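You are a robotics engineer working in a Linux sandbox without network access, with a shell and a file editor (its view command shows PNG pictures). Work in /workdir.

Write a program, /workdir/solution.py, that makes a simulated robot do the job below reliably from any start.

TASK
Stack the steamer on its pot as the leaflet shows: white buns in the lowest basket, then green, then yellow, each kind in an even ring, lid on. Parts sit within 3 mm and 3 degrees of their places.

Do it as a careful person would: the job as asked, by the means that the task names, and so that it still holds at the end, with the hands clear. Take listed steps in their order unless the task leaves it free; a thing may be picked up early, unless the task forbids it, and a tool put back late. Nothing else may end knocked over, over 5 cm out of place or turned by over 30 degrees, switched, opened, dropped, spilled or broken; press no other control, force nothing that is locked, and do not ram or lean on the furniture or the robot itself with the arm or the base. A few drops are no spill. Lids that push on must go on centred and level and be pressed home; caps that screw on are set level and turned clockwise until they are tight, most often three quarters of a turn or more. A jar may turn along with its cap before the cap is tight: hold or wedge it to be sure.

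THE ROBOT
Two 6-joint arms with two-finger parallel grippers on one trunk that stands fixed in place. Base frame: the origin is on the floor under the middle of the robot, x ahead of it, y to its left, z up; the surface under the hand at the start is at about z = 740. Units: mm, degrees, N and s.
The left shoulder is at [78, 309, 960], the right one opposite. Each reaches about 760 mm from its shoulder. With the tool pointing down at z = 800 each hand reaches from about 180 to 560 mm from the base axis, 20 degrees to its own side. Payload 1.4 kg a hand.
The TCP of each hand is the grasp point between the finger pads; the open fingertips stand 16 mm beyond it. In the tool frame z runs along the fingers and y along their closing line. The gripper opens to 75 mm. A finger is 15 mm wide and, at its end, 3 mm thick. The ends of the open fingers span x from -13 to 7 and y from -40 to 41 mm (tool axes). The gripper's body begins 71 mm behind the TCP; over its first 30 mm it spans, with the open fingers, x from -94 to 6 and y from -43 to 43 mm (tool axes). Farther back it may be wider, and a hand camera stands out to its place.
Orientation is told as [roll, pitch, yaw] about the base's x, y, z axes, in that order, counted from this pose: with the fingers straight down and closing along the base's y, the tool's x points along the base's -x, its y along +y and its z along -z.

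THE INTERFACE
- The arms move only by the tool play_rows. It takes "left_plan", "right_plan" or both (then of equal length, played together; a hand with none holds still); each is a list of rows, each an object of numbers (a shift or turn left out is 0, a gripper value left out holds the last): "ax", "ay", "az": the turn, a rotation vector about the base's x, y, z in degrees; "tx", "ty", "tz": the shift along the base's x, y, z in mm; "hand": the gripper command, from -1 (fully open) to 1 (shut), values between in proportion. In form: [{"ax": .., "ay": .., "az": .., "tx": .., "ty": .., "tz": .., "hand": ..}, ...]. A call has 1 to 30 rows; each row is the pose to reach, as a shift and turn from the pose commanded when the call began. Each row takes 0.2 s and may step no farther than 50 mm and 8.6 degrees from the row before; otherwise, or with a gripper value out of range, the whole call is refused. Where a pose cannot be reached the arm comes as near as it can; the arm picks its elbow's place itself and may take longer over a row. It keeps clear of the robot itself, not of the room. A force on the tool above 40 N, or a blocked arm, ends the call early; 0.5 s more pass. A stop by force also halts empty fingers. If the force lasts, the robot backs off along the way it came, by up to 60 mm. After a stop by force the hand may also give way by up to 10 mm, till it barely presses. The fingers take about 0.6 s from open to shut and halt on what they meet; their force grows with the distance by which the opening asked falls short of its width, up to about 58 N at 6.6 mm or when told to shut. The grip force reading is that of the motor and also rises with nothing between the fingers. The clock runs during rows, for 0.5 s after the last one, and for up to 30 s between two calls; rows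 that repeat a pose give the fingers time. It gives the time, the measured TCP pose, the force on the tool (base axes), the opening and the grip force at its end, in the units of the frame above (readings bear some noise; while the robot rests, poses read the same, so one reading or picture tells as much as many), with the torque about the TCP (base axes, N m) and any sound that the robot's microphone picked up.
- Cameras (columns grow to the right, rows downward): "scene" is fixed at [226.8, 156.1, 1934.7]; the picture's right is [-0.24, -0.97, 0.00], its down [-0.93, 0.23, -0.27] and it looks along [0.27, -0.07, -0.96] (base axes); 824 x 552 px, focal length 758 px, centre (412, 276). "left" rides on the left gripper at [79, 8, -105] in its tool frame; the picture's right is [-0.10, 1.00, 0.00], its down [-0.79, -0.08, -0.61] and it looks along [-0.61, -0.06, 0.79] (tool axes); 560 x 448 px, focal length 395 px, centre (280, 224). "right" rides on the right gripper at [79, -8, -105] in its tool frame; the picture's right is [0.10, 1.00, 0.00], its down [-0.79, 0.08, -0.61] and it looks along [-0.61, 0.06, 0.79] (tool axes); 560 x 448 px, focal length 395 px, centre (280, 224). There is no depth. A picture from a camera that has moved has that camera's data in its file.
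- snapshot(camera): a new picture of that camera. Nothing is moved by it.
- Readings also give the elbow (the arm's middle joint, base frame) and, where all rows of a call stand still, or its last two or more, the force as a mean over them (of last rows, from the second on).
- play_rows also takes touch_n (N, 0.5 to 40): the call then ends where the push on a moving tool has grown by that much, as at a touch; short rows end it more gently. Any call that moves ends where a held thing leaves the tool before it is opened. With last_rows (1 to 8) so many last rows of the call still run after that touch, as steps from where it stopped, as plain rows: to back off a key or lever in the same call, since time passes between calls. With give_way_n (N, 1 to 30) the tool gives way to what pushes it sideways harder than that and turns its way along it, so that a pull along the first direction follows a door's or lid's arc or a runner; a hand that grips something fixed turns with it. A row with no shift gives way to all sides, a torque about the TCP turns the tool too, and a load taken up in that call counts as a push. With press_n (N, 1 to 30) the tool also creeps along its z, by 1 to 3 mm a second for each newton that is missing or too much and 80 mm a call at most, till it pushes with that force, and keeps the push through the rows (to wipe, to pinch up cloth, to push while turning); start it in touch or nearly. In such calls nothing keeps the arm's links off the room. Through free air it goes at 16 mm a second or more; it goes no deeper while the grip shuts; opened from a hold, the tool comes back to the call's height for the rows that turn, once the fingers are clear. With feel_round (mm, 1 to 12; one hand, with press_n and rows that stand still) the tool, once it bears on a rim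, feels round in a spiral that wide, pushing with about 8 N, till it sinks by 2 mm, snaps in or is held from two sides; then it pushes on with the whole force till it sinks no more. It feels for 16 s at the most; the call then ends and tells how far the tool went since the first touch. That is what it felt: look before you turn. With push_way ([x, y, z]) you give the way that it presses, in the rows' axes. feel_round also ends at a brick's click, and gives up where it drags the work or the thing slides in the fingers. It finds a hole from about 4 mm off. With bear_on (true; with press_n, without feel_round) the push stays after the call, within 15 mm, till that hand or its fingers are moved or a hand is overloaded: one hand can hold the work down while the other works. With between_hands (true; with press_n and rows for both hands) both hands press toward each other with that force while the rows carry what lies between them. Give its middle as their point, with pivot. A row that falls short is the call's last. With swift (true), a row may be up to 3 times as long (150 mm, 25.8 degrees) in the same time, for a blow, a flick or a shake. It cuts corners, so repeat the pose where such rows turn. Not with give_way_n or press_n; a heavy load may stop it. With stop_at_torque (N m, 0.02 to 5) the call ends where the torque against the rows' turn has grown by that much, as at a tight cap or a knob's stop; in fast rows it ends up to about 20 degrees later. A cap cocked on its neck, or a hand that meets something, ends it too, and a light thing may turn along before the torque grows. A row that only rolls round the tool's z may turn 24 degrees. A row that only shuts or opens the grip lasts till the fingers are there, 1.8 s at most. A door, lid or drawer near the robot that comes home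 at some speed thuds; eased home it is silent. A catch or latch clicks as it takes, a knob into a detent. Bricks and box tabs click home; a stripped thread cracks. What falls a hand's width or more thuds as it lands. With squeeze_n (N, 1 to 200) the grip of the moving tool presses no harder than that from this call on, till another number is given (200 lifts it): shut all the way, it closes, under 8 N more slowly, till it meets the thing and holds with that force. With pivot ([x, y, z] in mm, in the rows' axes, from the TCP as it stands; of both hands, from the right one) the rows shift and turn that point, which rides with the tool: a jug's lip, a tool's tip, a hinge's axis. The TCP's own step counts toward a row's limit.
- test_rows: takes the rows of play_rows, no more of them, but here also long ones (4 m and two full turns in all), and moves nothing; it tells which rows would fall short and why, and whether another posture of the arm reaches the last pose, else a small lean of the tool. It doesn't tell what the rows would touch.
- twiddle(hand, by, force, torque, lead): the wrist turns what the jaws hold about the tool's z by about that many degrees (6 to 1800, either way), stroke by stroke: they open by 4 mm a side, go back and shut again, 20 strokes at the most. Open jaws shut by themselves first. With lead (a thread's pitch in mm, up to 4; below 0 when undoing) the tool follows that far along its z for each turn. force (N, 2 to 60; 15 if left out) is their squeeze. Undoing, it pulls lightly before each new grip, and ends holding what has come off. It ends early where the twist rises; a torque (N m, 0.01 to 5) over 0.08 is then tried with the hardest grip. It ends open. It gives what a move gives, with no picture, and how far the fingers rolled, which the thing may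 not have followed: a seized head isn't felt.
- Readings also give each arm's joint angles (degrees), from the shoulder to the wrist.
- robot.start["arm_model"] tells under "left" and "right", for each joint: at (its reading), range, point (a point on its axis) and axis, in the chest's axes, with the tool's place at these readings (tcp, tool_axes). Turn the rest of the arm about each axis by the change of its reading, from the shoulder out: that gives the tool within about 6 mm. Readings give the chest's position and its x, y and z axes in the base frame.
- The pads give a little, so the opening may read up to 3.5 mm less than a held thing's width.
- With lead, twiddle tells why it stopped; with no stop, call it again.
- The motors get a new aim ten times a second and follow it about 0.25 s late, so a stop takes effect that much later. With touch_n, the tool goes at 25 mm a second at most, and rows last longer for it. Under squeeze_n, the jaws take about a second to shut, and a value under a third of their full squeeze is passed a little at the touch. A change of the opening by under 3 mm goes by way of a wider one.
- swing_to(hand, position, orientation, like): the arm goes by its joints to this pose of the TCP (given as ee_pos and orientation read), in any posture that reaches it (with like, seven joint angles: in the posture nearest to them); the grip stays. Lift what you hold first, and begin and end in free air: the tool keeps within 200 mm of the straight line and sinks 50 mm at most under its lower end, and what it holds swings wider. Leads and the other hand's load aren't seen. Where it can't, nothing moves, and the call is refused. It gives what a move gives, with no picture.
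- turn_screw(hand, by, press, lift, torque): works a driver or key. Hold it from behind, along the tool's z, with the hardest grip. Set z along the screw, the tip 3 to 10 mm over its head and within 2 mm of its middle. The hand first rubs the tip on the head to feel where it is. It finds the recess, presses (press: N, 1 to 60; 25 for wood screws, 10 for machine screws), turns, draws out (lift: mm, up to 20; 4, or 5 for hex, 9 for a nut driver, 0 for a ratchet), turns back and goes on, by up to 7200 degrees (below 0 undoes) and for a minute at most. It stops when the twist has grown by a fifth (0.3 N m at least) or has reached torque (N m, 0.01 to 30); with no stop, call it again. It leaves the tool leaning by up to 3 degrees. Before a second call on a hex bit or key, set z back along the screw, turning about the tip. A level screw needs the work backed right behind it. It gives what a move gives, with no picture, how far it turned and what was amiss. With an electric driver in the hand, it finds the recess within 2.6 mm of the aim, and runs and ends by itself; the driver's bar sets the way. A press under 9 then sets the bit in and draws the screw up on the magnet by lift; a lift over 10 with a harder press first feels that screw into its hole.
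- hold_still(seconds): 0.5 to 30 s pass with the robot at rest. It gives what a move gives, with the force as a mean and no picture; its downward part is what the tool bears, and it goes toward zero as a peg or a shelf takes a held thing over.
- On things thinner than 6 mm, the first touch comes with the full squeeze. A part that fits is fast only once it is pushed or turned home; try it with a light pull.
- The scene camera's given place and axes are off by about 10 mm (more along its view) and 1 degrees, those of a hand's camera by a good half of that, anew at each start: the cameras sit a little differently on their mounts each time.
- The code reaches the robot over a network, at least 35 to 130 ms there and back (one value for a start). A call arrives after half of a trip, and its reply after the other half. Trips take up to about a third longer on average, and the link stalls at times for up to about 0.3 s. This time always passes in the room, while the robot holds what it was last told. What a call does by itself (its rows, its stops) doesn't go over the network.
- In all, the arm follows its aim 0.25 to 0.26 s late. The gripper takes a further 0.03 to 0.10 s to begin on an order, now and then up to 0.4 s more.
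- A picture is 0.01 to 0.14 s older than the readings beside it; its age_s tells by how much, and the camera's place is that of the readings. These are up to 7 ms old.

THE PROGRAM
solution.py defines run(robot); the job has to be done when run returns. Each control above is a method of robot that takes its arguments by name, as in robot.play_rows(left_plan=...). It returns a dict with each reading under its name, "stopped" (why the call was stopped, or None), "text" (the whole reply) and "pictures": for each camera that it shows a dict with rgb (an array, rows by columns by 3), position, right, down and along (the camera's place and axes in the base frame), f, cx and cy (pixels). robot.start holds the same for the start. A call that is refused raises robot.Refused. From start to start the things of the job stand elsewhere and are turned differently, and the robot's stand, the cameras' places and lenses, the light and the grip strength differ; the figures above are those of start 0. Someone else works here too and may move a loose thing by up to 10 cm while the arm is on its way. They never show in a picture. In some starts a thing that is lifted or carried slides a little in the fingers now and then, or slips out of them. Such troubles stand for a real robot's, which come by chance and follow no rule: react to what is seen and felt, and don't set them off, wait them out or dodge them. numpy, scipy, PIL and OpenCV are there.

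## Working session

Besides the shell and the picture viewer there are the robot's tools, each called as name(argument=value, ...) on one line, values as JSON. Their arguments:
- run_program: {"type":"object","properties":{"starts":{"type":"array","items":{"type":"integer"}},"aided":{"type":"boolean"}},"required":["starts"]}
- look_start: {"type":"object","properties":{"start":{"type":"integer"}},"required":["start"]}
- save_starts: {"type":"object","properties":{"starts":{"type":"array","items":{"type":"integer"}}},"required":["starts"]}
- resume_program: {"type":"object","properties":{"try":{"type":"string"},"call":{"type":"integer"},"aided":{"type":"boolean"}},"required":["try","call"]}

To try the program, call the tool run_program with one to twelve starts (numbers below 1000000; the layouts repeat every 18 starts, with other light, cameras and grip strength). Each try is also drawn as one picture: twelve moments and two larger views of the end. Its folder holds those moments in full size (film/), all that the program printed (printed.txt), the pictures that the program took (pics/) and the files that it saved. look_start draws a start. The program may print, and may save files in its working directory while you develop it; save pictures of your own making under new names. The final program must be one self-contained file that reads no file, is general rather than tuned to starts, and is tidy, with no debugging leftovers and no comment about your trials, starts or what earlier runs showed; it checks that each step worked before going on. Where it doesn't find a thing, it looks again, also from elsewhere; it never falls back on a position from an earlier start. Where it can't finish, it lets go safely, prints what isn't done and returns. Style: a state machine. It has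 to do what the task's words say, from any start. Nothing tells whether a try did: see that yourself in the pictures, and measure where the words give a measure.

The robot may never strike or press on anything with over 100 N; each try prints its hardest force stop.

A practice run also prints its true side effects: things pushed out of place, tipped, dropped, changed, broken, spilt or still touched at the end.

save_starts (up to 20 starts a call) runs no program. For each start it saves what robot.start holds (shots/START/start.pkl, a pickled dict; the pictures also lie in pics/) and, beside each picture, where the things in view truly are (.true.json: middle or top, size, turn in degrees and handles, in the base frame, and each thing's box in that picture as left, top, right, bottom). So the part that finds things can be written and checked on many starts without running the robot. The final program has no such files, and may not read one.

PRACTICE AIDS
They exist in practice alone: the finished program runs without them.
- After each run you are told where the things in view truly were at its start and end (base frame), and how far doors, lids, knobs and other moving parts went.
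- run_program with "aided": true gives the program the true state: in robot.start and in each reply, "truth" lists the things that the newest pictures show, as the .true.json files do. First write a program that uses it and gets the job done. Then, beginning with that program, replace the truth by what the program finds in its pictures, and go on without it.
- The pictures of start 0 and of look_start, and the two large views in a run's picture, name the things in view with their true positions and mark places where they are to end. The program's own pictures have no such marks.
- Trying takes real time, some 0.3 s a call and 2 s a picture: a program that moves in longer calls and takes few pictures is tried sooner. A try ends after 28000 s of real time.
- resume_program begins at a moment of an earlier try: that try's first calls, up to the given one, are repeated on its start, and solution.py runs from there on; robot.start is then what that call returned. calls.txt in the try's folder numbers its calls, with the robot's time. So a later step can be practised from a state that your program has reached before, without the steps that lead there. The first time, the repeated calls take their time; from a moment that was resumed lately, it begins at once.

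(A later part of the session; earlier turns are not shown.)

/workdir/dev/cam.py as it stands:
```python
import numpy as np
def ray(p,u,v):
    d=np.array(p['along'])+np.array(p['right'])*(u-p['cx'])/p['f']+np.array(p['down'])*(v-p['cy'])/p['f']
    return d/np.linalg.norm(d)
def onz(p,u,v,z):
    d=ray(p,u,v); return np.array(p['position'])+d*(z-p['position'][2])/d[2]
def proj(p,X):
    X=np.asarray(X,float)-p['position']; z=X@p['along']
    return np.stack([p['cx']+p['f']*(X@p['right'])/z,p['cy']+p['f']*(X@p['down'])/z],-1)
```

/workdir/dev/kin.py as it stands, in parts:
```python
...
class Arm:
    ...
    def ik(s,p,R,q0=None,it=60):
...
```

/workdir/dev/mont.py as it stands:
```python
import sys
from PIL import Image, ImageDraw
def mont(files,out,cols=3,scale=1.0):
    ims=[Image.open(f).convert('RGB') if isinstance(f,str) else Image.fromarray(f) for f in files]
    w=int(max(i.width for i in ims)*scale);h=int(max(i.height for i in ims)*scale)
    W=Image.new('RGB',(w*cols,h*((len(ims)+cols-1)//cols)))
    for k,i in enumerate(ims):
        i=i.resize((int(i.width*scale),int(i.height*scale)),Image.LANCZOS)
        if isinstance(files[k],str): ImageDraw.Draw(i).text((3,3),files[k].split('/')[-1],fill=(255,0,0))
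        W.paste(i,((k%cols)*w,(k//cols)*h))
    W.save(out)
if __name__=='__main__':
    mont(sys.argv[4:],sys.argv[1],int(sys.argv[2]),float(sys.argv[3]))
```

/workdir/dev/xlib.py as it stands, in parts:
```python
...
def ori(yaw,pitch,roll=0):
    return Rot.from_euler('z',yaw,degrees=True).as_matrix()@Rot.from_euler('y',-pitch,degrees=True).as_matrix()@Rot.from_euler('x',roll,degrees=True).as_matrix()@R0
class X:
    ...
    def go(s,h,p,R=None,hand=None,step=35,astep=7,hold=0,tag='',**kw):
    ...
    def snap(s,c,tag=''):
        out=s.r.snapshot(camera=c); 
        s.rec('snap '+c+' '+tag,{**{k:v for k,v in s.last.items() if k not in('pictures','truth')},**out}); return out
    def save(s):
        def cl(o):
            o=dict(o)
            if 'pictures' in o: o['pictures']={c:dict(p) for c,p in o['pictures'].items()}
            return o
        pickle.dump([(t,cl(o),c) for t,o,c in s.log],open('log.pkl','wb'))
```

View /workdir/dev/m.png

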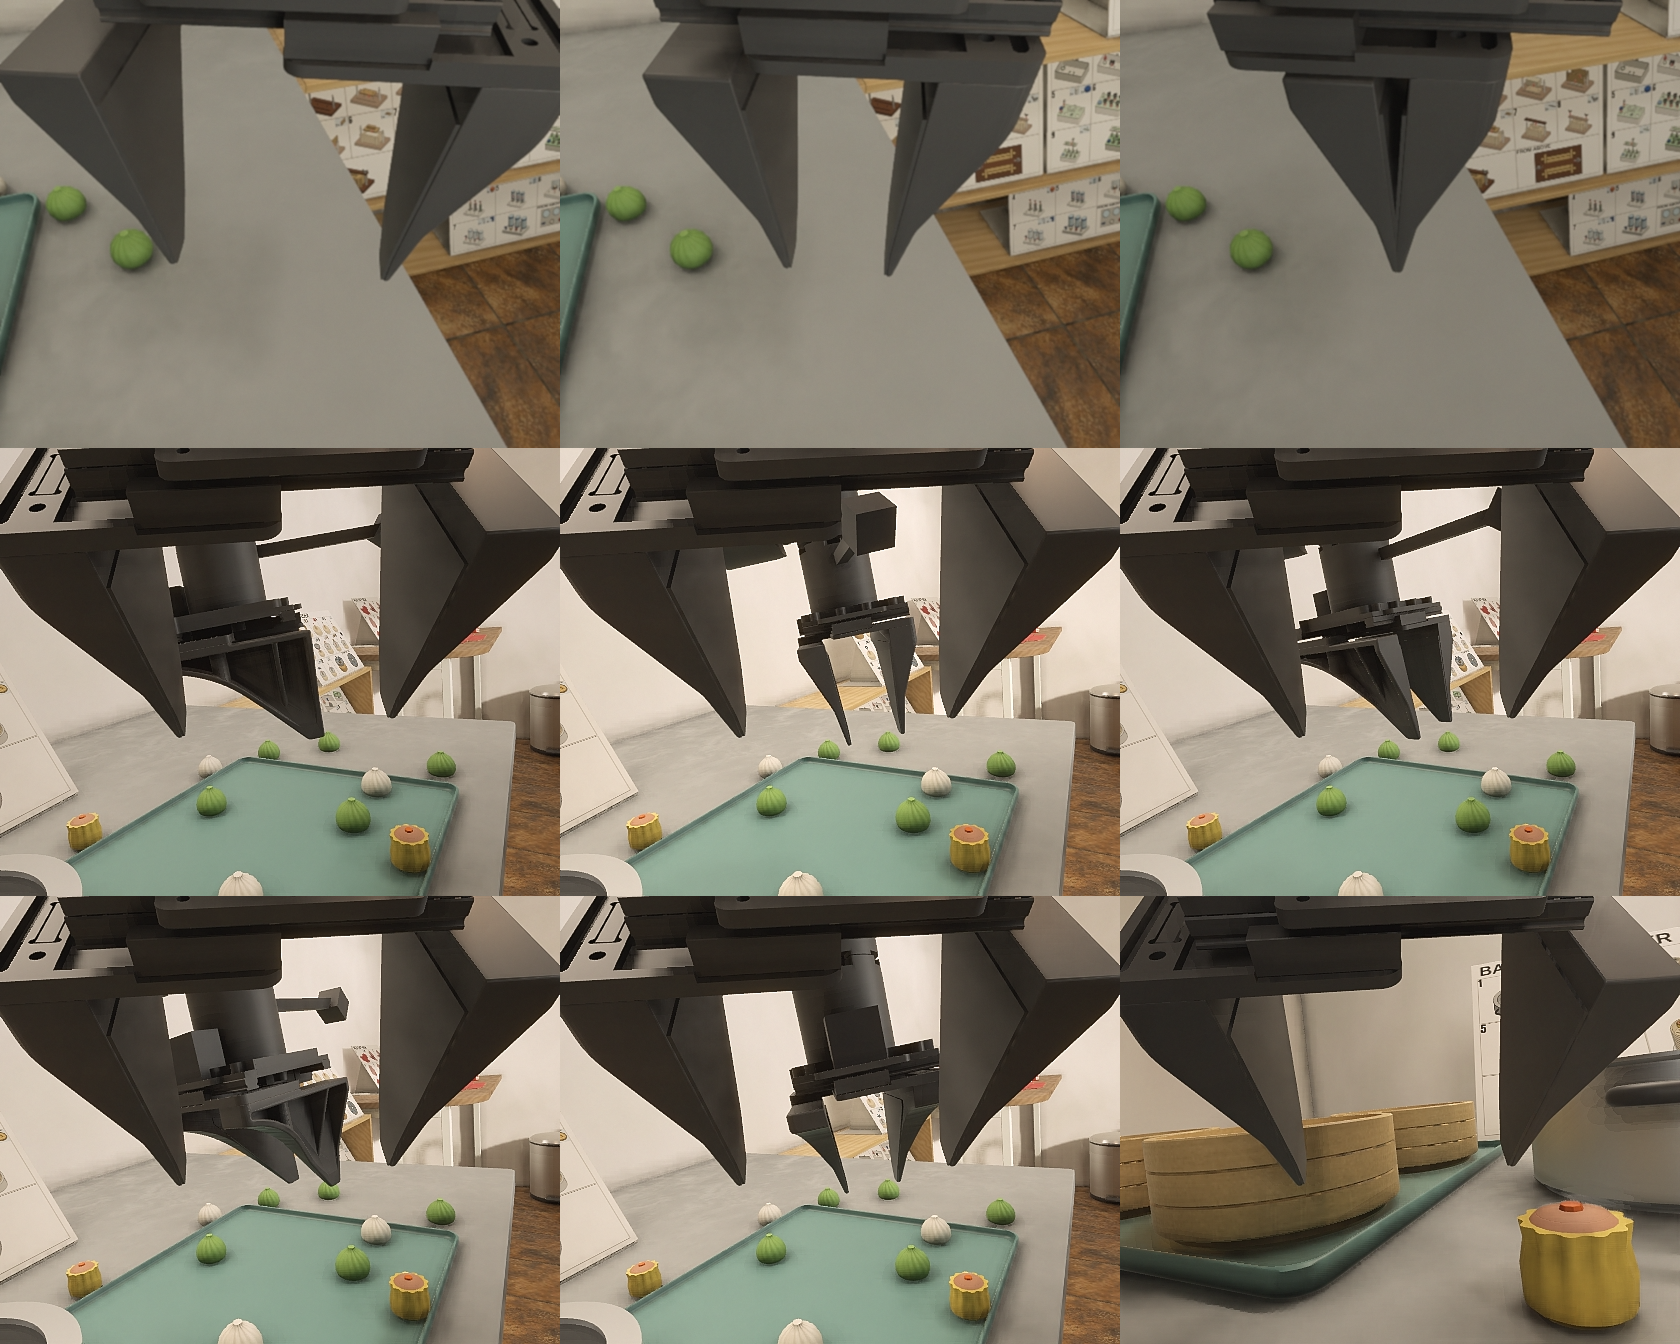

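```bash
cd /workdir; cat > dev/fing.py <<'EOF'
import sys,pickle,cv2,numpy as np; sys.path.insert(0,'dev')
from cam import *
from scipy.spatial.transform import Rotation as Rot
R0=np.diag([-1.,1,-1])
L=pickle.load(open('runs/005_start0/log.pkl','rb'))
S=[(t,o) for t,o,c in L if t.startswith('snap')]
def view(o,ax,fixed,rng,Z=6):
    p=o['pictures']['left'];tp=np.array(o['right_ee_pos']);R=Rot.from_euler('xyz',o['right_orientation'],degrees=True).as_matrix()@R0
    a=np.arange(rng[0],rng[1],1/Z);z=np.arange(-90,35,1/Z)
    A,Zz=np.meshgrid(a,z);X=np.zeros(A.shape+(3,));X[...,ax]=A;X[...,1-ax]=fixed;X[...,2]=Zz
    uv=proj(p,X@R.T+tp).astype(np.float32)
    im=cv2.remap(p['rgb'],uv[...,0],uv[...,1],cv2.INTER_CUBIC)
    im=(255*(im/255.)**0.5).astype(np.uint8)
    for v in range(-120,120,10):
        c=(255,0,0) if v==0 else (0,120,255)
        cv2.line(im,(int((v-rng[0])*Z),0),(int((v-rng[0])*Z),999),c,1);cv2.line(im,(0,int((v+90)*Z)),(999,int((v+90)*Z)),c,1)
    print(o['right_gripper_width'],(np.array(p['position'])-tp)@R)
    return im
a=view(S[5][1],0,19,(-100,30));b=view(S[6][1],1,5,(-60,60))
cv2.imwrite('dev/m.png',np.hstack([a,b])[...,::-1])
EOF
python3 dev/fing.py
```

```text
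38.1 [-23.61927555 275.63677084 -69.81798039]
38.1 [276.67151126  24.9381048  -71.68748698]
```

View /workdir/dev/m.png

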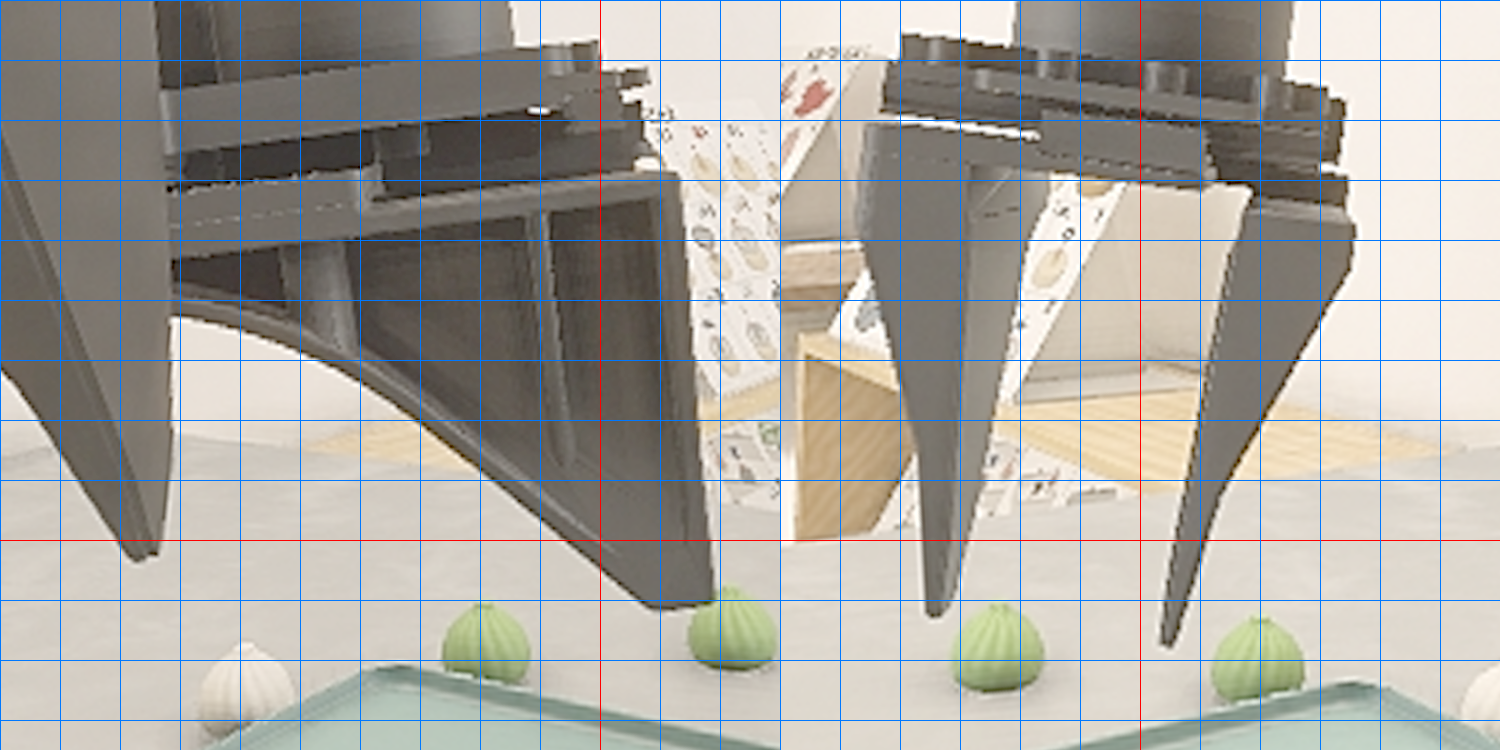

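```bash
cd /workdir; python3 -c "
import sys,glob; sys.path.insert(0,'dev')
from mont import mont
from PIL import Image; import numpy as np
fs=sorted(glob.glob('runs/005_start0/pics/*t.png'))[-3:]
ld=lambda f:np.array(Image.open(f))[::-1,::-1].copy()
a=[ld(fs[0])[180:448,0:335],ld(fs[2])[180:448,100:435],ld('runs/003_start0/pics/020_left.png')[150:418,170:505],ld('runs/003_start0/pics/025_left.png')[180:448,160:495]]
mont(a,'dev/m.png',2,2.4)
print(fs)"
```

```text
['runs/005_start0/pics/075_left.png', 'runs/005_start0/pics/078_left.png', 'runs/005_start0/pics/080_left.png']
```

View /workdir/dev/m.png

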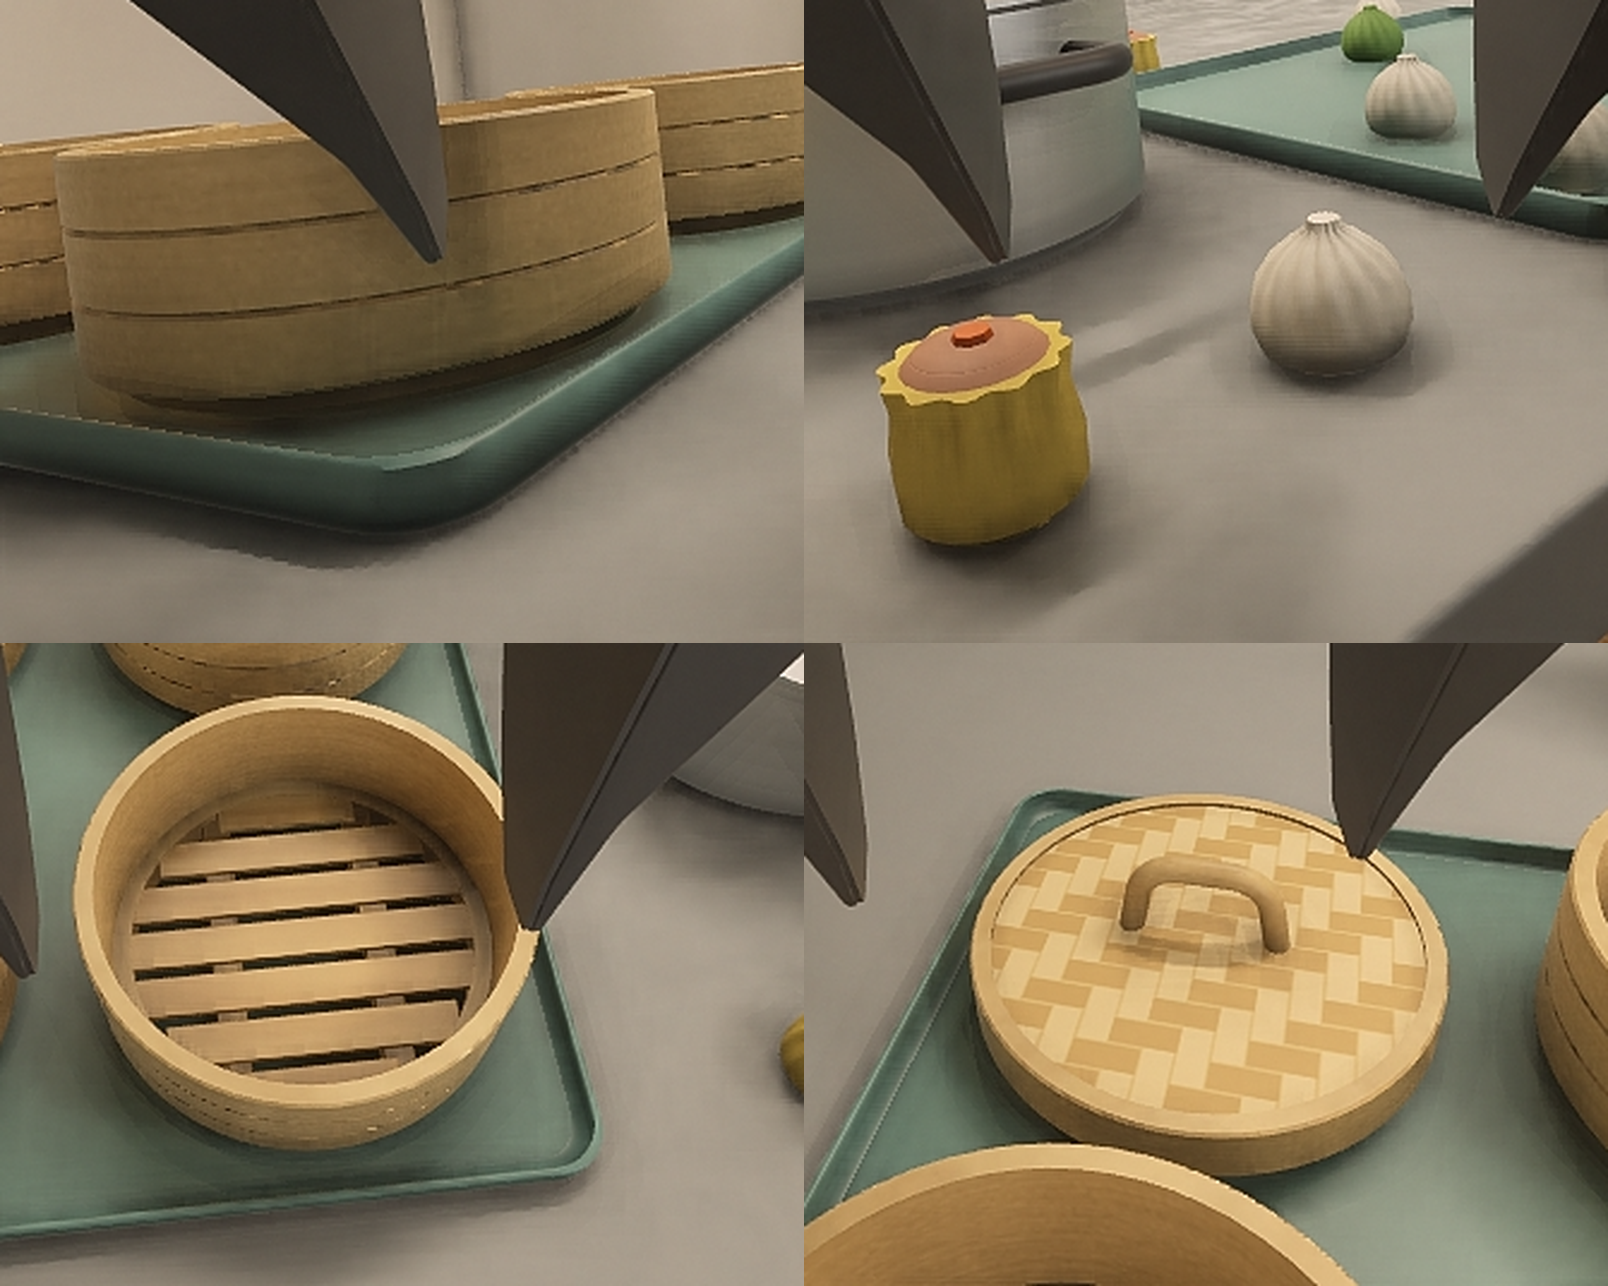

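```bash
cd /workdir; cat > dev/e4.py <<'EOF'
def run(robot):
    x=X(robot); rng=np.random.default_rng(1)
    A={h:Arm(robot.start['arm_model'][h]) for h in ('left','right')}
    pot=[t for t in robot.start['truth'] if 'pot' in t['name']][0]['centre']
    try:
        print(robot.test_rows(left_plan=[{'tx':900}]))
        print(robot.test_rows(left_plan=[{'tx':10}]))
        for h,o,sg in (('left','right',1),('right','left',-1)):
            x.go(o,[300,-sg*520,980],ori(-sg*40,10))
            n=0
            while n<24:
                if h=='left': tgt=np.array([pot[0]+rng.uniform(-120,30),pot[1]+rng.uniform(-150,350),780])
                else: tgt=np.array([pot[0]+rng.uniform(-120,60),pot[1]+rng.uniform(-400,-50),760])
                rad=np.degrees(np.arctan2(tgt[1]-sg*300,tgt[0]-60))
                R=ori(rad+rng.uniform(-60,60),rng.uniform(-5,35))
                al=R@np.array([-.64,0,.77]); p=tgt-al*rng.uniform(90,260)
                if p[2]<860 or p[0]>pot[0]+80 or p[0]<260: continue
                p0,Ro=x.cmd[h]; w=Rot.from_matrix(R@Ro.T).as_rotvec(); q=None; ok=True
                for f in np.linspace(0,1,8):
                    q,e=A[h].ik(p0+f*(p-p0),Rot.from_rotvec(w*f).as_matrix()@Ro,q)
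                    ok=ok and e<1 and q[2]<150
                if not ok: continue
                x.go(h,p,R,step=45,astep=8); x.snap(h,'cal'); n+=1
        x.snap('scene')
    finally:
        x.save()
EOF
(cat dev/xlib.py; sed -n '/^class Arm/,/^def ori/p' dev/kin.py | head -n -1; cat dev/e4.py) > solution.py
```

```text
(no output)
```

run_program(starts=[0,4,11], aided=true)

```text
start 0: the program ran to its end; ended at 110 s after 101 calls; force stops 0; side effects: none; picture: runs/006_start0/film.png
truly, at the start (base frame, mm): steamer pot middle [513.0, 140.0, 777.0], turned -90.0 degrees; bamboo basket middle [406.0, 350.0, 771.0], turned -91.0 degrees; pork bun middle [643.0, -216.0, 754.0], turned -123.0 degrees; pork bun middle [343.0, 110.0, 754.0], turned 163.0 degrees; pork bun middle [439.0, -22.0, 758.0], turned 69.0 degrees; pork bun middle [407.0, -235.0, 758.0], turned -134.0 degrees; pork bun middle [362.0, -3.0, 758.0], turned -137.0 degrees; bamboo basket middle [408.0, 516.0, 771.0], turned -66.0 degrees; spinach bun middle [352.0, -319.0, 754.0], turned -174.0 degrees; spinach bun middle [596.0, -298.0, 754.0], turned -58.0 degrees; spinach bun middle [523.0, -358.0, 754.0], turned -78.0 degrees; spinach bun middle [405.0, -158.0, 758.0], turned -32.0 degrees; spinach bun middle [563.0, -130.0, 758.0], turned 91.0 degrees; bamboo basket middle [572.0, 347.0, 771.0], turned -41.0 degrees; open dumpling middle [652.0, -32.0, 755.0], turned 96.0 degrees; open dumpling middle [346.0, 184.0, 755.0], turned -29.0 degrees
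truly, at the end (base frame, mm): steamer pot middle [513.0, 140.0, 777.0], turned -90.0 degrees; bamboo basket middle [406.0, 350.0, 771.0], turned -91.0 degrees; pork bun middle [643.0, -216.0, 754.0], turned -123.0 degrees; pork bun middle [343.0, 110.0, 754.0], turned 163.0 degrees; pork bun middle [439.0, -22.0, 758.0], turned 69.0 degrees; pork bun middle [407.0, -235.0, 758.0], turned -134.0 degrees; pork bun middle [362.0, -3.0, 758.0], turned -137.0 degrees; bamboo basket middle [408.0, 516.0, 771.0], turned -66.0 degrees; spinach bun middle [352.0, -319.0, 754.0], turned -174.0 degrees; spinach bun middle [596.0, -298.0, 754.0], turned -58.0 degrees; spinach bun middle [523.0, -358.0, 754.0], turned -78.0 degrees; spinach bun middle [405.0, -158.0, 758.0], turned -32.0 degrees; spinach bun middle [563.0, -130.0, 758.0], turned 91.0 degrees; bamboo basket middle [572.0, 347.0, 771.0], turned -41.0 degrees; open dumpling middle [652.0, -32.0, 755.0], turned 96.0 degrees; open dumpling middle [346.0, 184.0, 755.0], turned -29.0 degrees
.7  1.5 -1.6] [ 0.2 -0.1 -0. ] F [-2.7, 0.0, -1.2] w 75.1 0.3 pics []
 right t 70.7 cmd [303.  -38.5 884.3] err [ 0.6 -0.   2.2] [0.5 0.1 0.1] F [3.9, 4.2, 0.0] w 75.1 0.0 pics []
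 right t 72.2 cmd [ 356.  -170.6  922.1] err [ 0.5 -0.5 -1.5] [-0.2 -0.2 -0.2] F [5.6, 2.2, 0.1] w 75.1 0.1 pics []
 right t 73.8 cmd [ 356.7 -217.5  880.9] err [-0.2  0.1 -0.1] [0.2 0.2 0.3] F [3.1, 2.1, 0.7] w 75.1 0.0 pics []
 right t 75.6 cmd [324.1 -21.1 880.1] err [-1.8 -0.8  0.5] [0.3 0.  0.3] F [-5.7, -5.2, -1.9] w 75.1 0.1 pics []
 right t 78.2 cmd [ 390.8 -406.7  867.5] err [-2.2 -0.6  3. ] [-0.2 -0.  -0.2] F [0.6, 0.5, -0.1] w 75.1 0.0 pics []
 right t 80.5 cmd [ 316.6 -156.7  922.4] err [-2.2 -1.8  1.2] [ 0.4  0.  -0.1] F [-5.9, -4.0, -1.9] w 75.1 0.1 pics []
 right t 83.4 cmd [ 424.4 -177.8  882.8] err [-1.9  0.7  1.7] [0.2 0.  0.5] F [0.1, 0.6, -0.1] w 75.1 0.0 pics []
 right t 85.4 cmd [272.4  29.  880.5] err [-1.5 -0.7  1.7] [ 0.1  0.3 -0.2] F [-1.6, -3.4, 0.0] w 75.1 0.1 pics []
 right t 87.6 cmd [ 355.3 -258.2  900.5] err [-1.9 -0.7  0.8] [-0.2 -0.5 -0. ] F [-4.7, -0.5, -2.7] w 75.1 0.1 pics []
 right t 89.4 cmd [437.9 -73.1 868.5] err [-1.1 -0.3  1.1] [ 0.1 -0.6 -0.3] F [-7.3, -5.0, -1.6] w 75.1 0.0 pics []
 right t 92.0 cmd [336.   54.7 872.3] err [ 0.6 -1.   2. ] [ 0.5  0.1 -0.1] F [-3.2, -3.6, 0.1] w 75.1 0.1 pics []
 right t 93.7 cmd [ 333.2 -134.   889.5] err [ 2.1 -1.   0.3] [-0.2  0.2 -0.2] F [-0.3, 1.3, 1.6] w 75.1 0.2 pics []
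 right t 95.3 cmd [ 405.8 -128.8  871.7] err [-0.5  2.   1.8] [ 0.3 -0.1 -0.3] F [-4.9, -2.6, -1.0] w 75.1 0.0 pics []
 right t 96.9 cmd [ 471.  -108.4  860.6] err [-0.2  2.1 -0.7] [-0.3 -0.1  0.1] F [6.6, 3.3, 0.2] w 75.1 0.0 pics []
 right t 98.7 cmd [288.6 -44.4 902.9] err [-0.5  0.7 -1.2] [0.3 0.3 0.2] F [3.7, 4.4, 0.9] w 75.1 0.1 pics []
 right t 100.5 cmd [ 425.1 -172.8  931. ] err [ 0.7 -0.2 -1.9] [ 0.  -0.6  0.2] F [-2.0, -1.0, 0.3] w 75.1 0.0 pics []
 right t 102.3 cmd [336.7 -22.3 862.5] err [-0.6  2.9  2.1] [ 0.2 -0.1  0.3] F [0.8, -1.1, 2.4] w 75.1 0.0 pics []
 right t 104.2 cmd [401.1 -29.2 899.7] err [-0.3  0.6  1.3] [-0.1 -0.5  0.4] F [4.3, 3.5, 1.8] w 75.1 0.0 pics []
 right t 105.5 cmd [428.8 -15.8 919.9] err [6.2 3.6 0.6] [ 1.6 -1.7  0.1] F [-11.6, -9.6, -3.9] w 75.1 0.1 pics []
 right t 108.3 cmd [ 313.4 -141.3  874.9] err [ 0.8  0.3 -1. ] [-0.4  0.1 -0.1] F [2.1, 2.8, -0.4] w 75.1 0.0 pics []
 right t 109.9 cmd [ 431.7 -209.3  898.6] err [ 1.8  0.  -0.9] [ 0.3 -0.2  0.2] F [-9.1, -3.0, -2.3] w 75.1 0.0 pics []

start 4: the program ran to its end; ended at 115 s after 101 calls; force stops 0; side effects: none; picture: runs/006_start4/film.png
truly, at the start (base frame, mm): steamer pot middle [430.0, 28.0, 777.0], turned -90.0 degrees; bamboo basket middle [285.0, 257.0, 771.0], turned -95.0 degrees; pork bun middle [552.0, -141.0, 754.0], turned 143.0 degrees; pork bun middle [375.0, -267.0, 758.0], turned -178.0 degrees; pork bun middle [353.0, -178.0, 758.0], turned 94.0 degrees; pork bun middle [481.0, -351.0, 758.0], turned 172.0 degrees; pork bun middle [292.0, -145.0, 758.0], turned 91.0 degrees; bamboo basket middle [298.0, 422.0, 771.0], turned -70.0 degrees; spinach bun middle [681.0, -190.0, 754.0], turned 163.0 degrees; spinach bun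 middle [282.0, -240.0, 758.0], turned 102.0 degrees; spinach bun middle [420.0, -207.0, 758.0], turned -30.0 degrees; spinach bun middle [422.0, -514.0, 754.0], turned 80.0 degrees; spinach bun middle [499.0, -277.0, 758.0], turned 73.0 degrees; bamboo basket middle [451.0, 244.0, 771.0], turned -45.0 degrees; open dumpling middle [251.0, -350.0, 759.0], turned 103.0 degrees; open dumpling middle [481.0, -197.0, 759.0], turned 17.0 degrees
truly, at the end (base frame, mm): steamer pot middle [430.0, 28.0, 777.0], turned -90.0 degrees; bamboo basket middle [285.0, 257.0, 771.0], turned -95.0 degrees; pork bun middle [552.0, -141.0, 754.0], turned 143.0 degrees; pork bun middle [375.0, -267.0, 758.0], turned -178.0 degrees; pork bun middle [353.0, -178.0, 758.0], turned 94.0 degrees; pork bun middle [481.0, -351.0, 758.0], turned 172.0 degrees; pork bun middle [292.0, -145.0, 758.0], turned 91.0 degrees; bamboo basket middle [298.0, 422.0, 771.0], turned -70.0 degrees; spinach bun middle [681.0, -190.0, 754.0], turned 163.0 degrees; spinach bun middle [282.0, -240.0, 758.0], turned 102.0 degrees; spinach bun middle [420.0, -207.0, 758.0], turned -30.0 degrees; spinach bun middle [422.0, -514.0, 754.0], turned 80.0 degrees; spinach bun middle [499.0, -277.0, 758.0], turned 73.0 degrees; bamboo basket middle [451.0, 244.0, 771.0], turned -45.0 degrees; open dumpling middle [207.0, -3.0, 755.0], turned 1.0 degrees; open dumpling middle [251.0, -350.0, 759.0], turned 103.0 degrees
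3 -0.1 -0.2] F [-5.9, 0.3, -0.7] w 75.0 0.1 pics []
 right t 70.3 cmd [ 364.7 -264.   882.8] err [1.8 0.5 0.4] [0.1 0.2 0.4] F [6.0, 1.2, 0.4] w 75.0 0.0 pics []
 right t 74.0 cmd [ 345.  -180.4  868.5] err [ 0.6 -0.9  0.6] [-0.3 -0.1 -0.6] F [3.2, 1.4, 0.9] w 75.0 0.0 pics []
 right t 75.2 cmd [ 311.5 -233.2  871.7] err [ 2.8  1.5 -0.4] [-0.1 -0.2  0.4] F [4.8, 2.2, 1.0] w 75.0 0.1 pics []
 right t 76.9 cmd [ 483.5 -170.9  945.7] err [ 1.5 -2.3  1.8] [ 0.2  0.2 -0.4] F [-11.2, -4.9, -4.8] w 75.0 0.0 pics []
 right t 79.0 cmd [ 373.7 -211.6  860.6] err [-0.4 -1.1  0.7] [-0.5  0.   0.5] F [5.8, 1.4, 0.1] w 75.0 0.0 pics []
 right t 81.1 cmd [ 335.5 -257.4  931. ] err [-1.3 -2.3  0.8] [0.1 0.  0.5] F [-5.7, -0.9, -2.0] w 75.0 0.0 pics []
 right t 83.2 cmd [ 329.1 -125.1  899.7] err [ 0.5 -3.6 -1.2] [-0.2  0.2 -0.1] F [-0.8, -0.5, 2.0] w 75.0 0.2 pics []
 right t 84.3 cmd [ 364.4 -108.1  919.9] err [-0.5 -2.3 -0.7] [ 0.4 -0.3 -0. ] F [0.5, -0.5, -1.6] w 75.0 0.2 pics []
 right t 86.5 cmd [ 345.7 -296.4  898.6] err [-0.8  1.1  1. ] [-0.4  0.3 -0.2] F [-0.6, 1.3, 0.6] w 75.0 0.0 pics []
 right t 88.2 cmd [336.5 -95.9 889.7] err [-0.2  0.2 -0.1] [ 0.1  0.2 -0.2] F [-3.4, -4.1, -1.3] w 75.0 0.1 pics []
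 right t 90.4 cmd [ 390.  -204.   887.4] err [1.1 0.1 0.9] [-0.1 -0.3  0.4] F [0.1, 0.2, 1.3] w 75.0 0.1 pics []
 right t 94.0 cmd [ 404.  -235.4  933. ] err [ 2.2 -1.4 -1.9] [-0.  -0.1 -0.5] F [0.3, 0.2, 0.8] w 75.0 0.2 pics []
 right t 97.3 cmd [ 278.7 -166.8  931.9] err [ 2.1  0.8 -0.6] [0.3 0.2 0.2] F [5.7, 2.1, 1.6] w 75.0 0.1 pics []
 right t 100.3 cmd [ 338.4 -284.4  894.8] err [-3.  -1.6  0.2] [-0.2  0.1 -0.1] F [0.7, 1.4, -1.0] w 75.0 0.1 pics []
 right t 101.8 cmd [ 348.5 -197.7  954.2] err [-0.4 -0.6  1.4] [ 0.3  0.  -0.5] F [-5.7, -4.6, -2.7] w 75.0 0.0 pics []
 right t 103.2 cmd [ 320.  -220.8  911.1] err [0.7 0.4 0.6] [-0.3 -0.   0.3] F [-0.8, -0.8, -1.2] w 75.0 0.0 pics []
 right t 104.5 cmd [ 310.4 -259.2  954.9] err [-0.5  2.4 -1.8] [0.2 0.  0.5] F [-5.7, -2.8, -3.6] w 75.0 0.2 pics []
 right t 106.1 cmd [ 447.3 -205.7  894.5] err [-0.2  0.2 -1.8] [ 0.3 -0.  -0.3] F [-6.3, -3.2, -1.0] w 75.0 0.1 pics []
 right t 107.8 cmd [ 267.5 -213.6  905.2] err [ 5.  -1.7  3. ] [-0.1 -0.1  0. ] F [4.7, 0.8, 0.0] w 75.0 0.0 pics []
 right t 111.0 cmd [ 411.2 -160.   863.4] err [-3.1  2.5  1.1] [0.  0.2 0.5] F [-7.6, -2.4, -0.5] w 75.0 0.1 pics []
 right t 114.9 cmd [ 399.5 -227.2  896.8] err [ 0.9  0.4 -0.9] [-0.4  0.  -0.1] F [5.7, 2.8, 0.3] w 75.0 0.0 pics []

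start 11: the program ran to its end; ended at 106 s after 101 calls; force stops 0; side effects: none; picture: runs/006_start11/film.png
truly, at the start (base frame, mm): steamer pot middle [463.0, 190.0, 777.0], turned -90.0 degrees; bamboo basket middle [357.0, 385.0, 771.0], turned -90.0 degrees; pork bun middle [427.0, -151.0, 758.0], turned -14.0 degrees; pork bun middle [308.0, 133.0, 754.0], turned 103.0 degrees; pork bun middle [464.0, -262.0, 754.0], turned 2.0 degrees; pork bun middle [596.0, -8.0, 754.0], turned -20.0 degrees; pork bun middle [487.0, -38.0, 758.0], turned -2.0 degrees; bamboo basket middle [357.0, 551.0, 771.0], turned -65.0 degrees; spinach bun middle [286.0, 223.0, 754.0], turned -112.0 degrees; spinach bun middle [507.0, -92.0, 758.0], turned 88.0 degrees; spinach bun middle [365.0, -100.0, 758.0], turned -8.0 degrees; spinach bun middle [484.0, -179.0, 758.0], turned -111.0 degrees; spinach bun middle [546.0, 56.0, 758.0], turned -33.0 degrees; bamboo basket middle [523.0, 385.0, 771.0], turned -40.0 degrees; open dumpling middle [596.0, -178.0, 755.0], turned -107.0 degrees; open dumpling middle [454.0, 13.0, 759.0], turned 2.0 degrees
truly, at the end (base frame, mm): steamer pot middle [463.0, 190.0, 777.0], turned -90.0 degrees; bamboo basket middle [357.0, 385.0, 771.0], turned -90.0 degrees; pork bun middle [427.0, -151.0, 758.0], turned -14.0 degrees; pork bun middle [308.0, 133.0, 754.0], turned 103.0 degrees; pork bun middle [464.0, -262.0, 754.0], turned 2.0 degrees; pork bun middle [596.0, -8.0, 754.0], turned -20.0 degrees; pork bun middle [487.0, -38.0, 758.0], turned -2.0 degrees; bamboo basket middle [357.0, 551.0, 771.0], turned -65.0 degrees; spinach bun middle [286.0, 223.0, 754.0], turned -112.0 degrees; spinach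 bun middle [507.0, -92.0, 758.0], turned 88.0 degrees; spinach bun middle [365.0, -100.0, 758.0], turned -8.0 degrees; spinach bun middle [484.0, -179.0, 758.0], turned -111.0 degrees; spinach bun middle [546.0, 56.0, 758.0], turned -33.0 degrees; bamboo basket middle [523.0, 385.0, 771.0], turned -40.0 degrees; open dumpling middle [596.0, -178.0, 755.0], turned -107.0 degrees; open dumpling middle [454.0, 13.0, 759.0], turned 2.0 degrees
  -3.7] [-0.3  0.3 -0.1] F [-2.3, -1.6, -1.3] w 75.0 0.1 pics []
 right t 66.8 cmd [ 310.1 -189.   880.9] err [-0.1  1.1  0.4] [-0.1  0.4  0.6] F [5.5, 4.3, 0.1] w 75.0 0.1 pics []
 right t 68.5 cmd [275.2   8.9 880.1] err [ 0.4 -0.1  4.2] [0.1 0.  0.3] F [-3.6, -6.7, -1.7] w 75.0 0.1 pics []
 right t 71.0 cmd [ 370.8 -366.6  867.5] err [-0.8 -1.1 -0.6] [-0.1  0.  -0.2] F [-3.2, 2.6, -3.0] w 75.0 0.1 pics []
 right t 73.5 cmd [439.5  -5.7 907. ] err [-1.5 -1.7 -3.4] [-0.5  0.9  0.3] F [-5.3, -4.5, -1.6] w 75.0 0.1 pics []
 right t 75.5 cmd [ 283.1 -122.2  922.4] err [ 2.1 -2.  -3.7] [-0.2  0.5  0.1] F [3.0, 2.5, -0.3] w 75.0 0.0 pics []
 right t 77.7 cmd [422.6 -63.1 873.3] err [-0.3  2.7  2.7] [-0.3 -0.   0.4] F [-10.3, -6.2, -1.2] w 75.0 0.0 pics []
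 right t 79.2 cmd [ 365.8 -142.2  882.8] err [ 1.1  2.4 -0.9] [0.2 0.3 0.4] F [6.2, 4.6, 0.6] w 75.0 0.2 pics []
 right t 82.1 cmd [ 324.6 -223.4  900.5] err [ 2.   1.2 -0.8] [-0.4 -0.2 -0.3] F [-1.6, 0.0, -2.6] w 75.0 0.1 pics []
 right t 83.8 cmd [404.1 -28.7 868.5] err [ 1.4 -0.4  2.2] [-0.1 -0.4 -0.4] F [-8.9, -6.9, -0.8] w 75.0 0.0 pics []
 right t 86.3 cmd [286.   86.1 872.3] err [ 0.8 -0.4  0.7] [ 0.5 -0.  -0.1] F [-1.2, -3.2, -0.9] w 75.0 0.0 pics []
 right t 88.0 cmd [ 296.9 -103.4  889.5] err [-0.6  0.1 -2. ] [-0.3 -0.1 -0.2] F [4.3, 5.2, 0.0] w 75.0 0.1 pics []
 right t 89.5 cmd [368.6 -84.9 871.7] err [-2.3 -0.5  0.5] [ 0.2 -0.1 -0.1] F [-7.3, -5.0, -1.3] w 75.0 0.0 pics []
 right t 91.0 cmd [440.4 -67.7 860.6] err [-1.   1.1 -1. ] [-0.2  0.2 -0.1] F [-3.4, -0.9, 0.5] w 75.0 0.0 pics []
 right t 93.1 cmd [ 382.3 -140.4  931. ] err [-0.7  0.6 -1.1] [-0.   0.5  0.2] F [-8.4, -2.6, -3.0] w 75.0 0.1 pics []
 right t 94.8 cmd [288.5  10.6 862.5] err [0.  1.4 2.7] [0.1 0.1 0.3] F [-2.4, -4.6, -0.4] w 75.0 0.0 pics []
 right t 96.5 cmd [344.3   6.4 899.7] err [-0.2  0.3  0.5] [-0.4 -0.2  0.3] F [-7.8, -6.2, -3.3] w 75.0 0.0 pics []
 right t 97.7 cmd [367.8  18.  919.9] err [-0.4 -0.4  0.9] [0.  0.1 0.1] F [-6.2, -6.4, -2.1] w 75.0 0.0 pics []
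 right t 100.4 cmd [ 279.2 -109.   874.9] err [-0.1  1.3  0.2] [-0.4  0.3 -0.2] F [2.3, 3.7, 0.0] w 75.0 0.1 pics []
 right t 101.9 cmd [ 385.9 -173.3  898.6] err [-1.2 -0.4  2.1] [ 0.3 -0.1  0.2] F [-8.1, -2.3, -2.0] w 75.0 0.1 pics []
 right t 103.6 cmd [385.1  45.9 889.7] err [-1.9 -0.2  1. ] [ 0.   0.3 -0.2] F [-9.4, -10.4, -3.0] w 75.0 0.0 pics []
 right t 105.5 cmd [415.6 -73.5 887.4] err [ 0.2  1.6 -2.2] [-0.2  0.2  0.2] F [2.5, 0.3, -0.6] w 75.0 0.1 pics []
```

```bash
ls /workdir/runs
```

```text
002_start6
003_start0
004_start8
005_start0
006_start0
006_start11
006_start4
```

```bash
cd /workdir; head -c 1500 runs/006_start0/printed.txt; cat > dev/pnp.py <<'EOF'
import sys,pickle,cv2,numpy as np; sys.path.insert(0,'dev')
from cam import *
from scipy.spatial.transform import Rotation as Rot
from scipy.optimize import least_squares
R0=np.diag([-1.,1,-1])
a=np.linspace(0,2*np.pi,60,endpoint=False)
def rev(prof): return np.vstack([np.c_[r*np.cos(a),r*np.sin(a),np.full(60,z)] for r,z in prof])
BUN=[(11,0),(15,3),(16.7,8),(16.3,13),(13.5,19),(8,24.5),(3.3,27),(3.3,29)]
def pts(t):
    n=t['name'];c=np.array(t['centre']);c[2]=t['foot_top_z'][0]
    if 'bun' in n: P=rev(BUN)
    elif 'dump' in n: P=rev([(13,0),(15.5,8),(15.5,25),(3,30)])
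    elif 'basket' in n: P=rev([(63,0),(70,6),(70,54)])
    elif 'lid' in n: P=rev([(63,0),(70,6),(70,26)])
    elif 'pot' in n:
        P=np.vstack([rev([(78,0),(81,75)]),[[sx*112,sy*24,60] for sx in(1,-1) for sy in (1,-1)]])
    else: return None
    return P+c
def solve(p,truth):
    C=np.array(p['position']);R=np.c_[p['right'],p['down'],p['along']];R=Rot.from_matrix(R).as_matrix()
    obs=[(pts(t),np.array(t['box'],float),t['name']) for t in truth if 'box' in t and pts(t) is not None and 'pot' not in t['name']]
    def res(x):
        Rr=Rot.from_rotvec(x[3:],degrees=True).as_matrix()@R;out=[]
        for P,b,n in obs:
            X=(P-C-x[:3])@Rr;uv=X[:,:2]/np.maximum(X[:,2:],20)*p['f']+[p['cx'],p['cy']]
            r=np.r_[uv.min(0),uv.max(0)]-b-[0,0,1,1]
            r[(b<=0)|(b>=[999,999,559,447])]=0
            out.append(r)
        return np.r_[np.concatenate(out),x[:3]/30]
    if len(obs)<3: return None
    x=np.zeros(6)
    for fs in (20,5,1.5,0.8): r=least_squares(res,x,loss='cauchy',f_scale=fs);x=r.x
    f=res(x)[:-3];f=f[f!=0];good=np.abs(f)<1.5
    cov=np.linalg.inv(r.jac.T@r.jac+1e-9*np.eye(6))*.6**2
    return x,good.sum(),len(f),cov,C,R
if __name__=='__main__':
  out={}
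  for s in (0,4,11):
    L=pickle.load(open(f'runs/006_start{s}/log.pkl','rb'))
    for h in ('left','right'):
        D=[]
        for t,o,c in L:
            if t!=f'snap {h} cal': continue
            r=solve(o['pictures'][h],o['truth'])
            if r is None or r[1]<12: continue
            x,g,n,cov,C,R=r;Rt=Rot.from_euler('xyz',o[h+'_orientation'],degrees=True).as_matrix()@R0
            D.append(dict(x=x,cov=cov,C=C,R=R,Rt=Rt,p=np.array(o[h+'_ee_pos']),q=np.array(o[h+'_joint angles'])[[0,1,3,4,5,6]],g=g))
            if s==0 and len(D)<9: print(h,np.round(x[:3],1),np.round(x[3:],1),'tool',np.round(x[3:]@Rt,1),g,n,np.round(np.sqrt(np.diag(cov)),1)[[0,3]],D[-1]['q'])
        out[s,h]=D
  pickle.dump(out,open('dev/pnp.pkl','wb'))
EOF
python3 dev/pnp.py
```

```text
{'stopped': None, 'text': 'left hand would fall short: row 1 (row 1: joint 4 at its end (1 is at the shoulder); short by 752.0 mm and 0.0 degrees; no clear posture reaches the last pose from here)', 'left hand would fall short': 'row 1 (row 1: joint 4 at its end (1 is at the shoulder); short by 752.0 mm and 0.0 degrees; no clear posture reaches the last pose from here)', 'truth': [{'name': 'steamer pot', 'centre': [513.0, 140.0, 777.0], 'size': [162.0, 231.0, 75.0], 'yaw': -90.0, 'tilt': 0, 'foot_top_z': [740.0, 815.0]}, {'name': 'bamboo basket', 'centre': [406.0, 350.0, 771.0], 'size': [140.0, 140.0, 54.0], 'yaw': -91.0, 'tilt': 0, 'foot_top_z': [744.0, 798.0]}, {'name': 'pork bun', 'centre': [643.0, -216.0, 754.0], 'size': [34.0, 33.0, 29.0], 'yaw': -123.0, 'tilt': 0, 'foot_top_z': [740.0, 769.0]}, {'name': 'pork bun', 'centre': [343.0, 110.0, 754.0], 'size': [34.0, 33.0, 29.0], 'yaw': 163.0, 'tilt': 0, 'foot_top_z': [740.0, 769.0]}, {'name': 'pork bun', 'centre': [439.0, -22.0, 758.0], 'size': [34.0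, 33.0, 29.0], 'yaw': 69.0, 'tilt': 0, 'foot_top_z': [744.0, 773.0]}, {'name': 'pork bun', 'centre': [407.0, -235.0, 758.0], 'size': [34.0, 33.0, 29.0], 'yaw': -134.0, 'tilt': 0, 'foot_top_z': [744.0, 773.0]}, {'name': 'pork bun', 'centre': [362.0, -3.0, 758.0], 'size': [34.0, 33.0, 29.0], 'yaw': -137.0, 'tilt': 0, 'foot_top_z': [744.0, 773.0]}, {'name': 'bamboo basket', 'centre': [408.0, 516.0, 771.0], 'size': [140.0, 140.0, 54.0], 'yaw': -66.0, 'tilt': 0, 'foot_top_z': [744.0,
```

```bash
cd /workdir; sed -n 2p runs/006_start0/printed.txt | head -c 200; echo; python3 -c "
import pickle
L=pickle.load(open('runs/006_start0/log.pkl','rb'))
t,o,c=L[2];print(t,len(o['truth']));print([ (a['name'],a.get('box')) for a in o['truth']])
"; ls runs/006_start0/pics | head -12
```

```text
{'stopped': None, 'text': 'every row is in reach', 'every row is in reach': '', 'truth': [{'name': 'steamer pot', 'centre': [513.0, 140.0, 777.0], 'size': [162.0, 231.0, 75.0], 'yaw': -90.0, 'tilt': 0
snap left cal 16
[('steamer pot', None), ('bamboo basket', None), ('pork bun', None), ('pork bun', None), ('pork bun', None), ('pork bun', None), ('pork bun', None), ('bamboo basket', None), ('spinach bun', None), ('spinach bun', None), ('spinach bun', None), ('spinach bun', None), ('spinach bun', None), ('bamboo basket', None), ('open dumpling', None), ('open dumpling', None)]
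000_left.json
000_left.png
000_right.json
000_right.png
000_scene.json
000_scene.png
006_left.json
006_left.png
008_left.json
008_left.png
010_left.json
010_left.png
```

```bash
cd /workdir; cat > dev/col.py <<'EOF'
import json,cv2,numpy as np,pickle
import matplotlib
EOF
python3 -c "import matplotlib" ; python3 -c "import numba"; python3 -c "import sklearn"; python3 -c "
import sys,glob; sys.path.insert(0,'dev')
from mont import mont
from PIL import Image; import numpy as np
ld=lambda f:np.array(Image.open(f))[::-1,::-1][90:].copy()
mont([ld(f'shots/{i}/pics/000_right.png') for i in (1,2,3,5,6,7,9,10,12,13,14,15,16,17)]+[ld(f'shots/{i}/pics/000_left.png') for i in (1,5,9,12,13,17)],'dev/m.png',4,0.72)"
```

```text
Traceback (most recent call last):
  File "<string>", line 1, in <module>
    import matplotlib
ModuleNotFoundError: No module named 'matplotlib'
Traceback (most recent call last):
  File "<string>", line 1, in <module>
    import numba
ModuleNotFoundError: No module named 'numba'
Traceback (most recent call last):
  File "<string>", line 1, in <module>
    import sklearn
ModuleNotFoundError: No module named 'sklearn'
```

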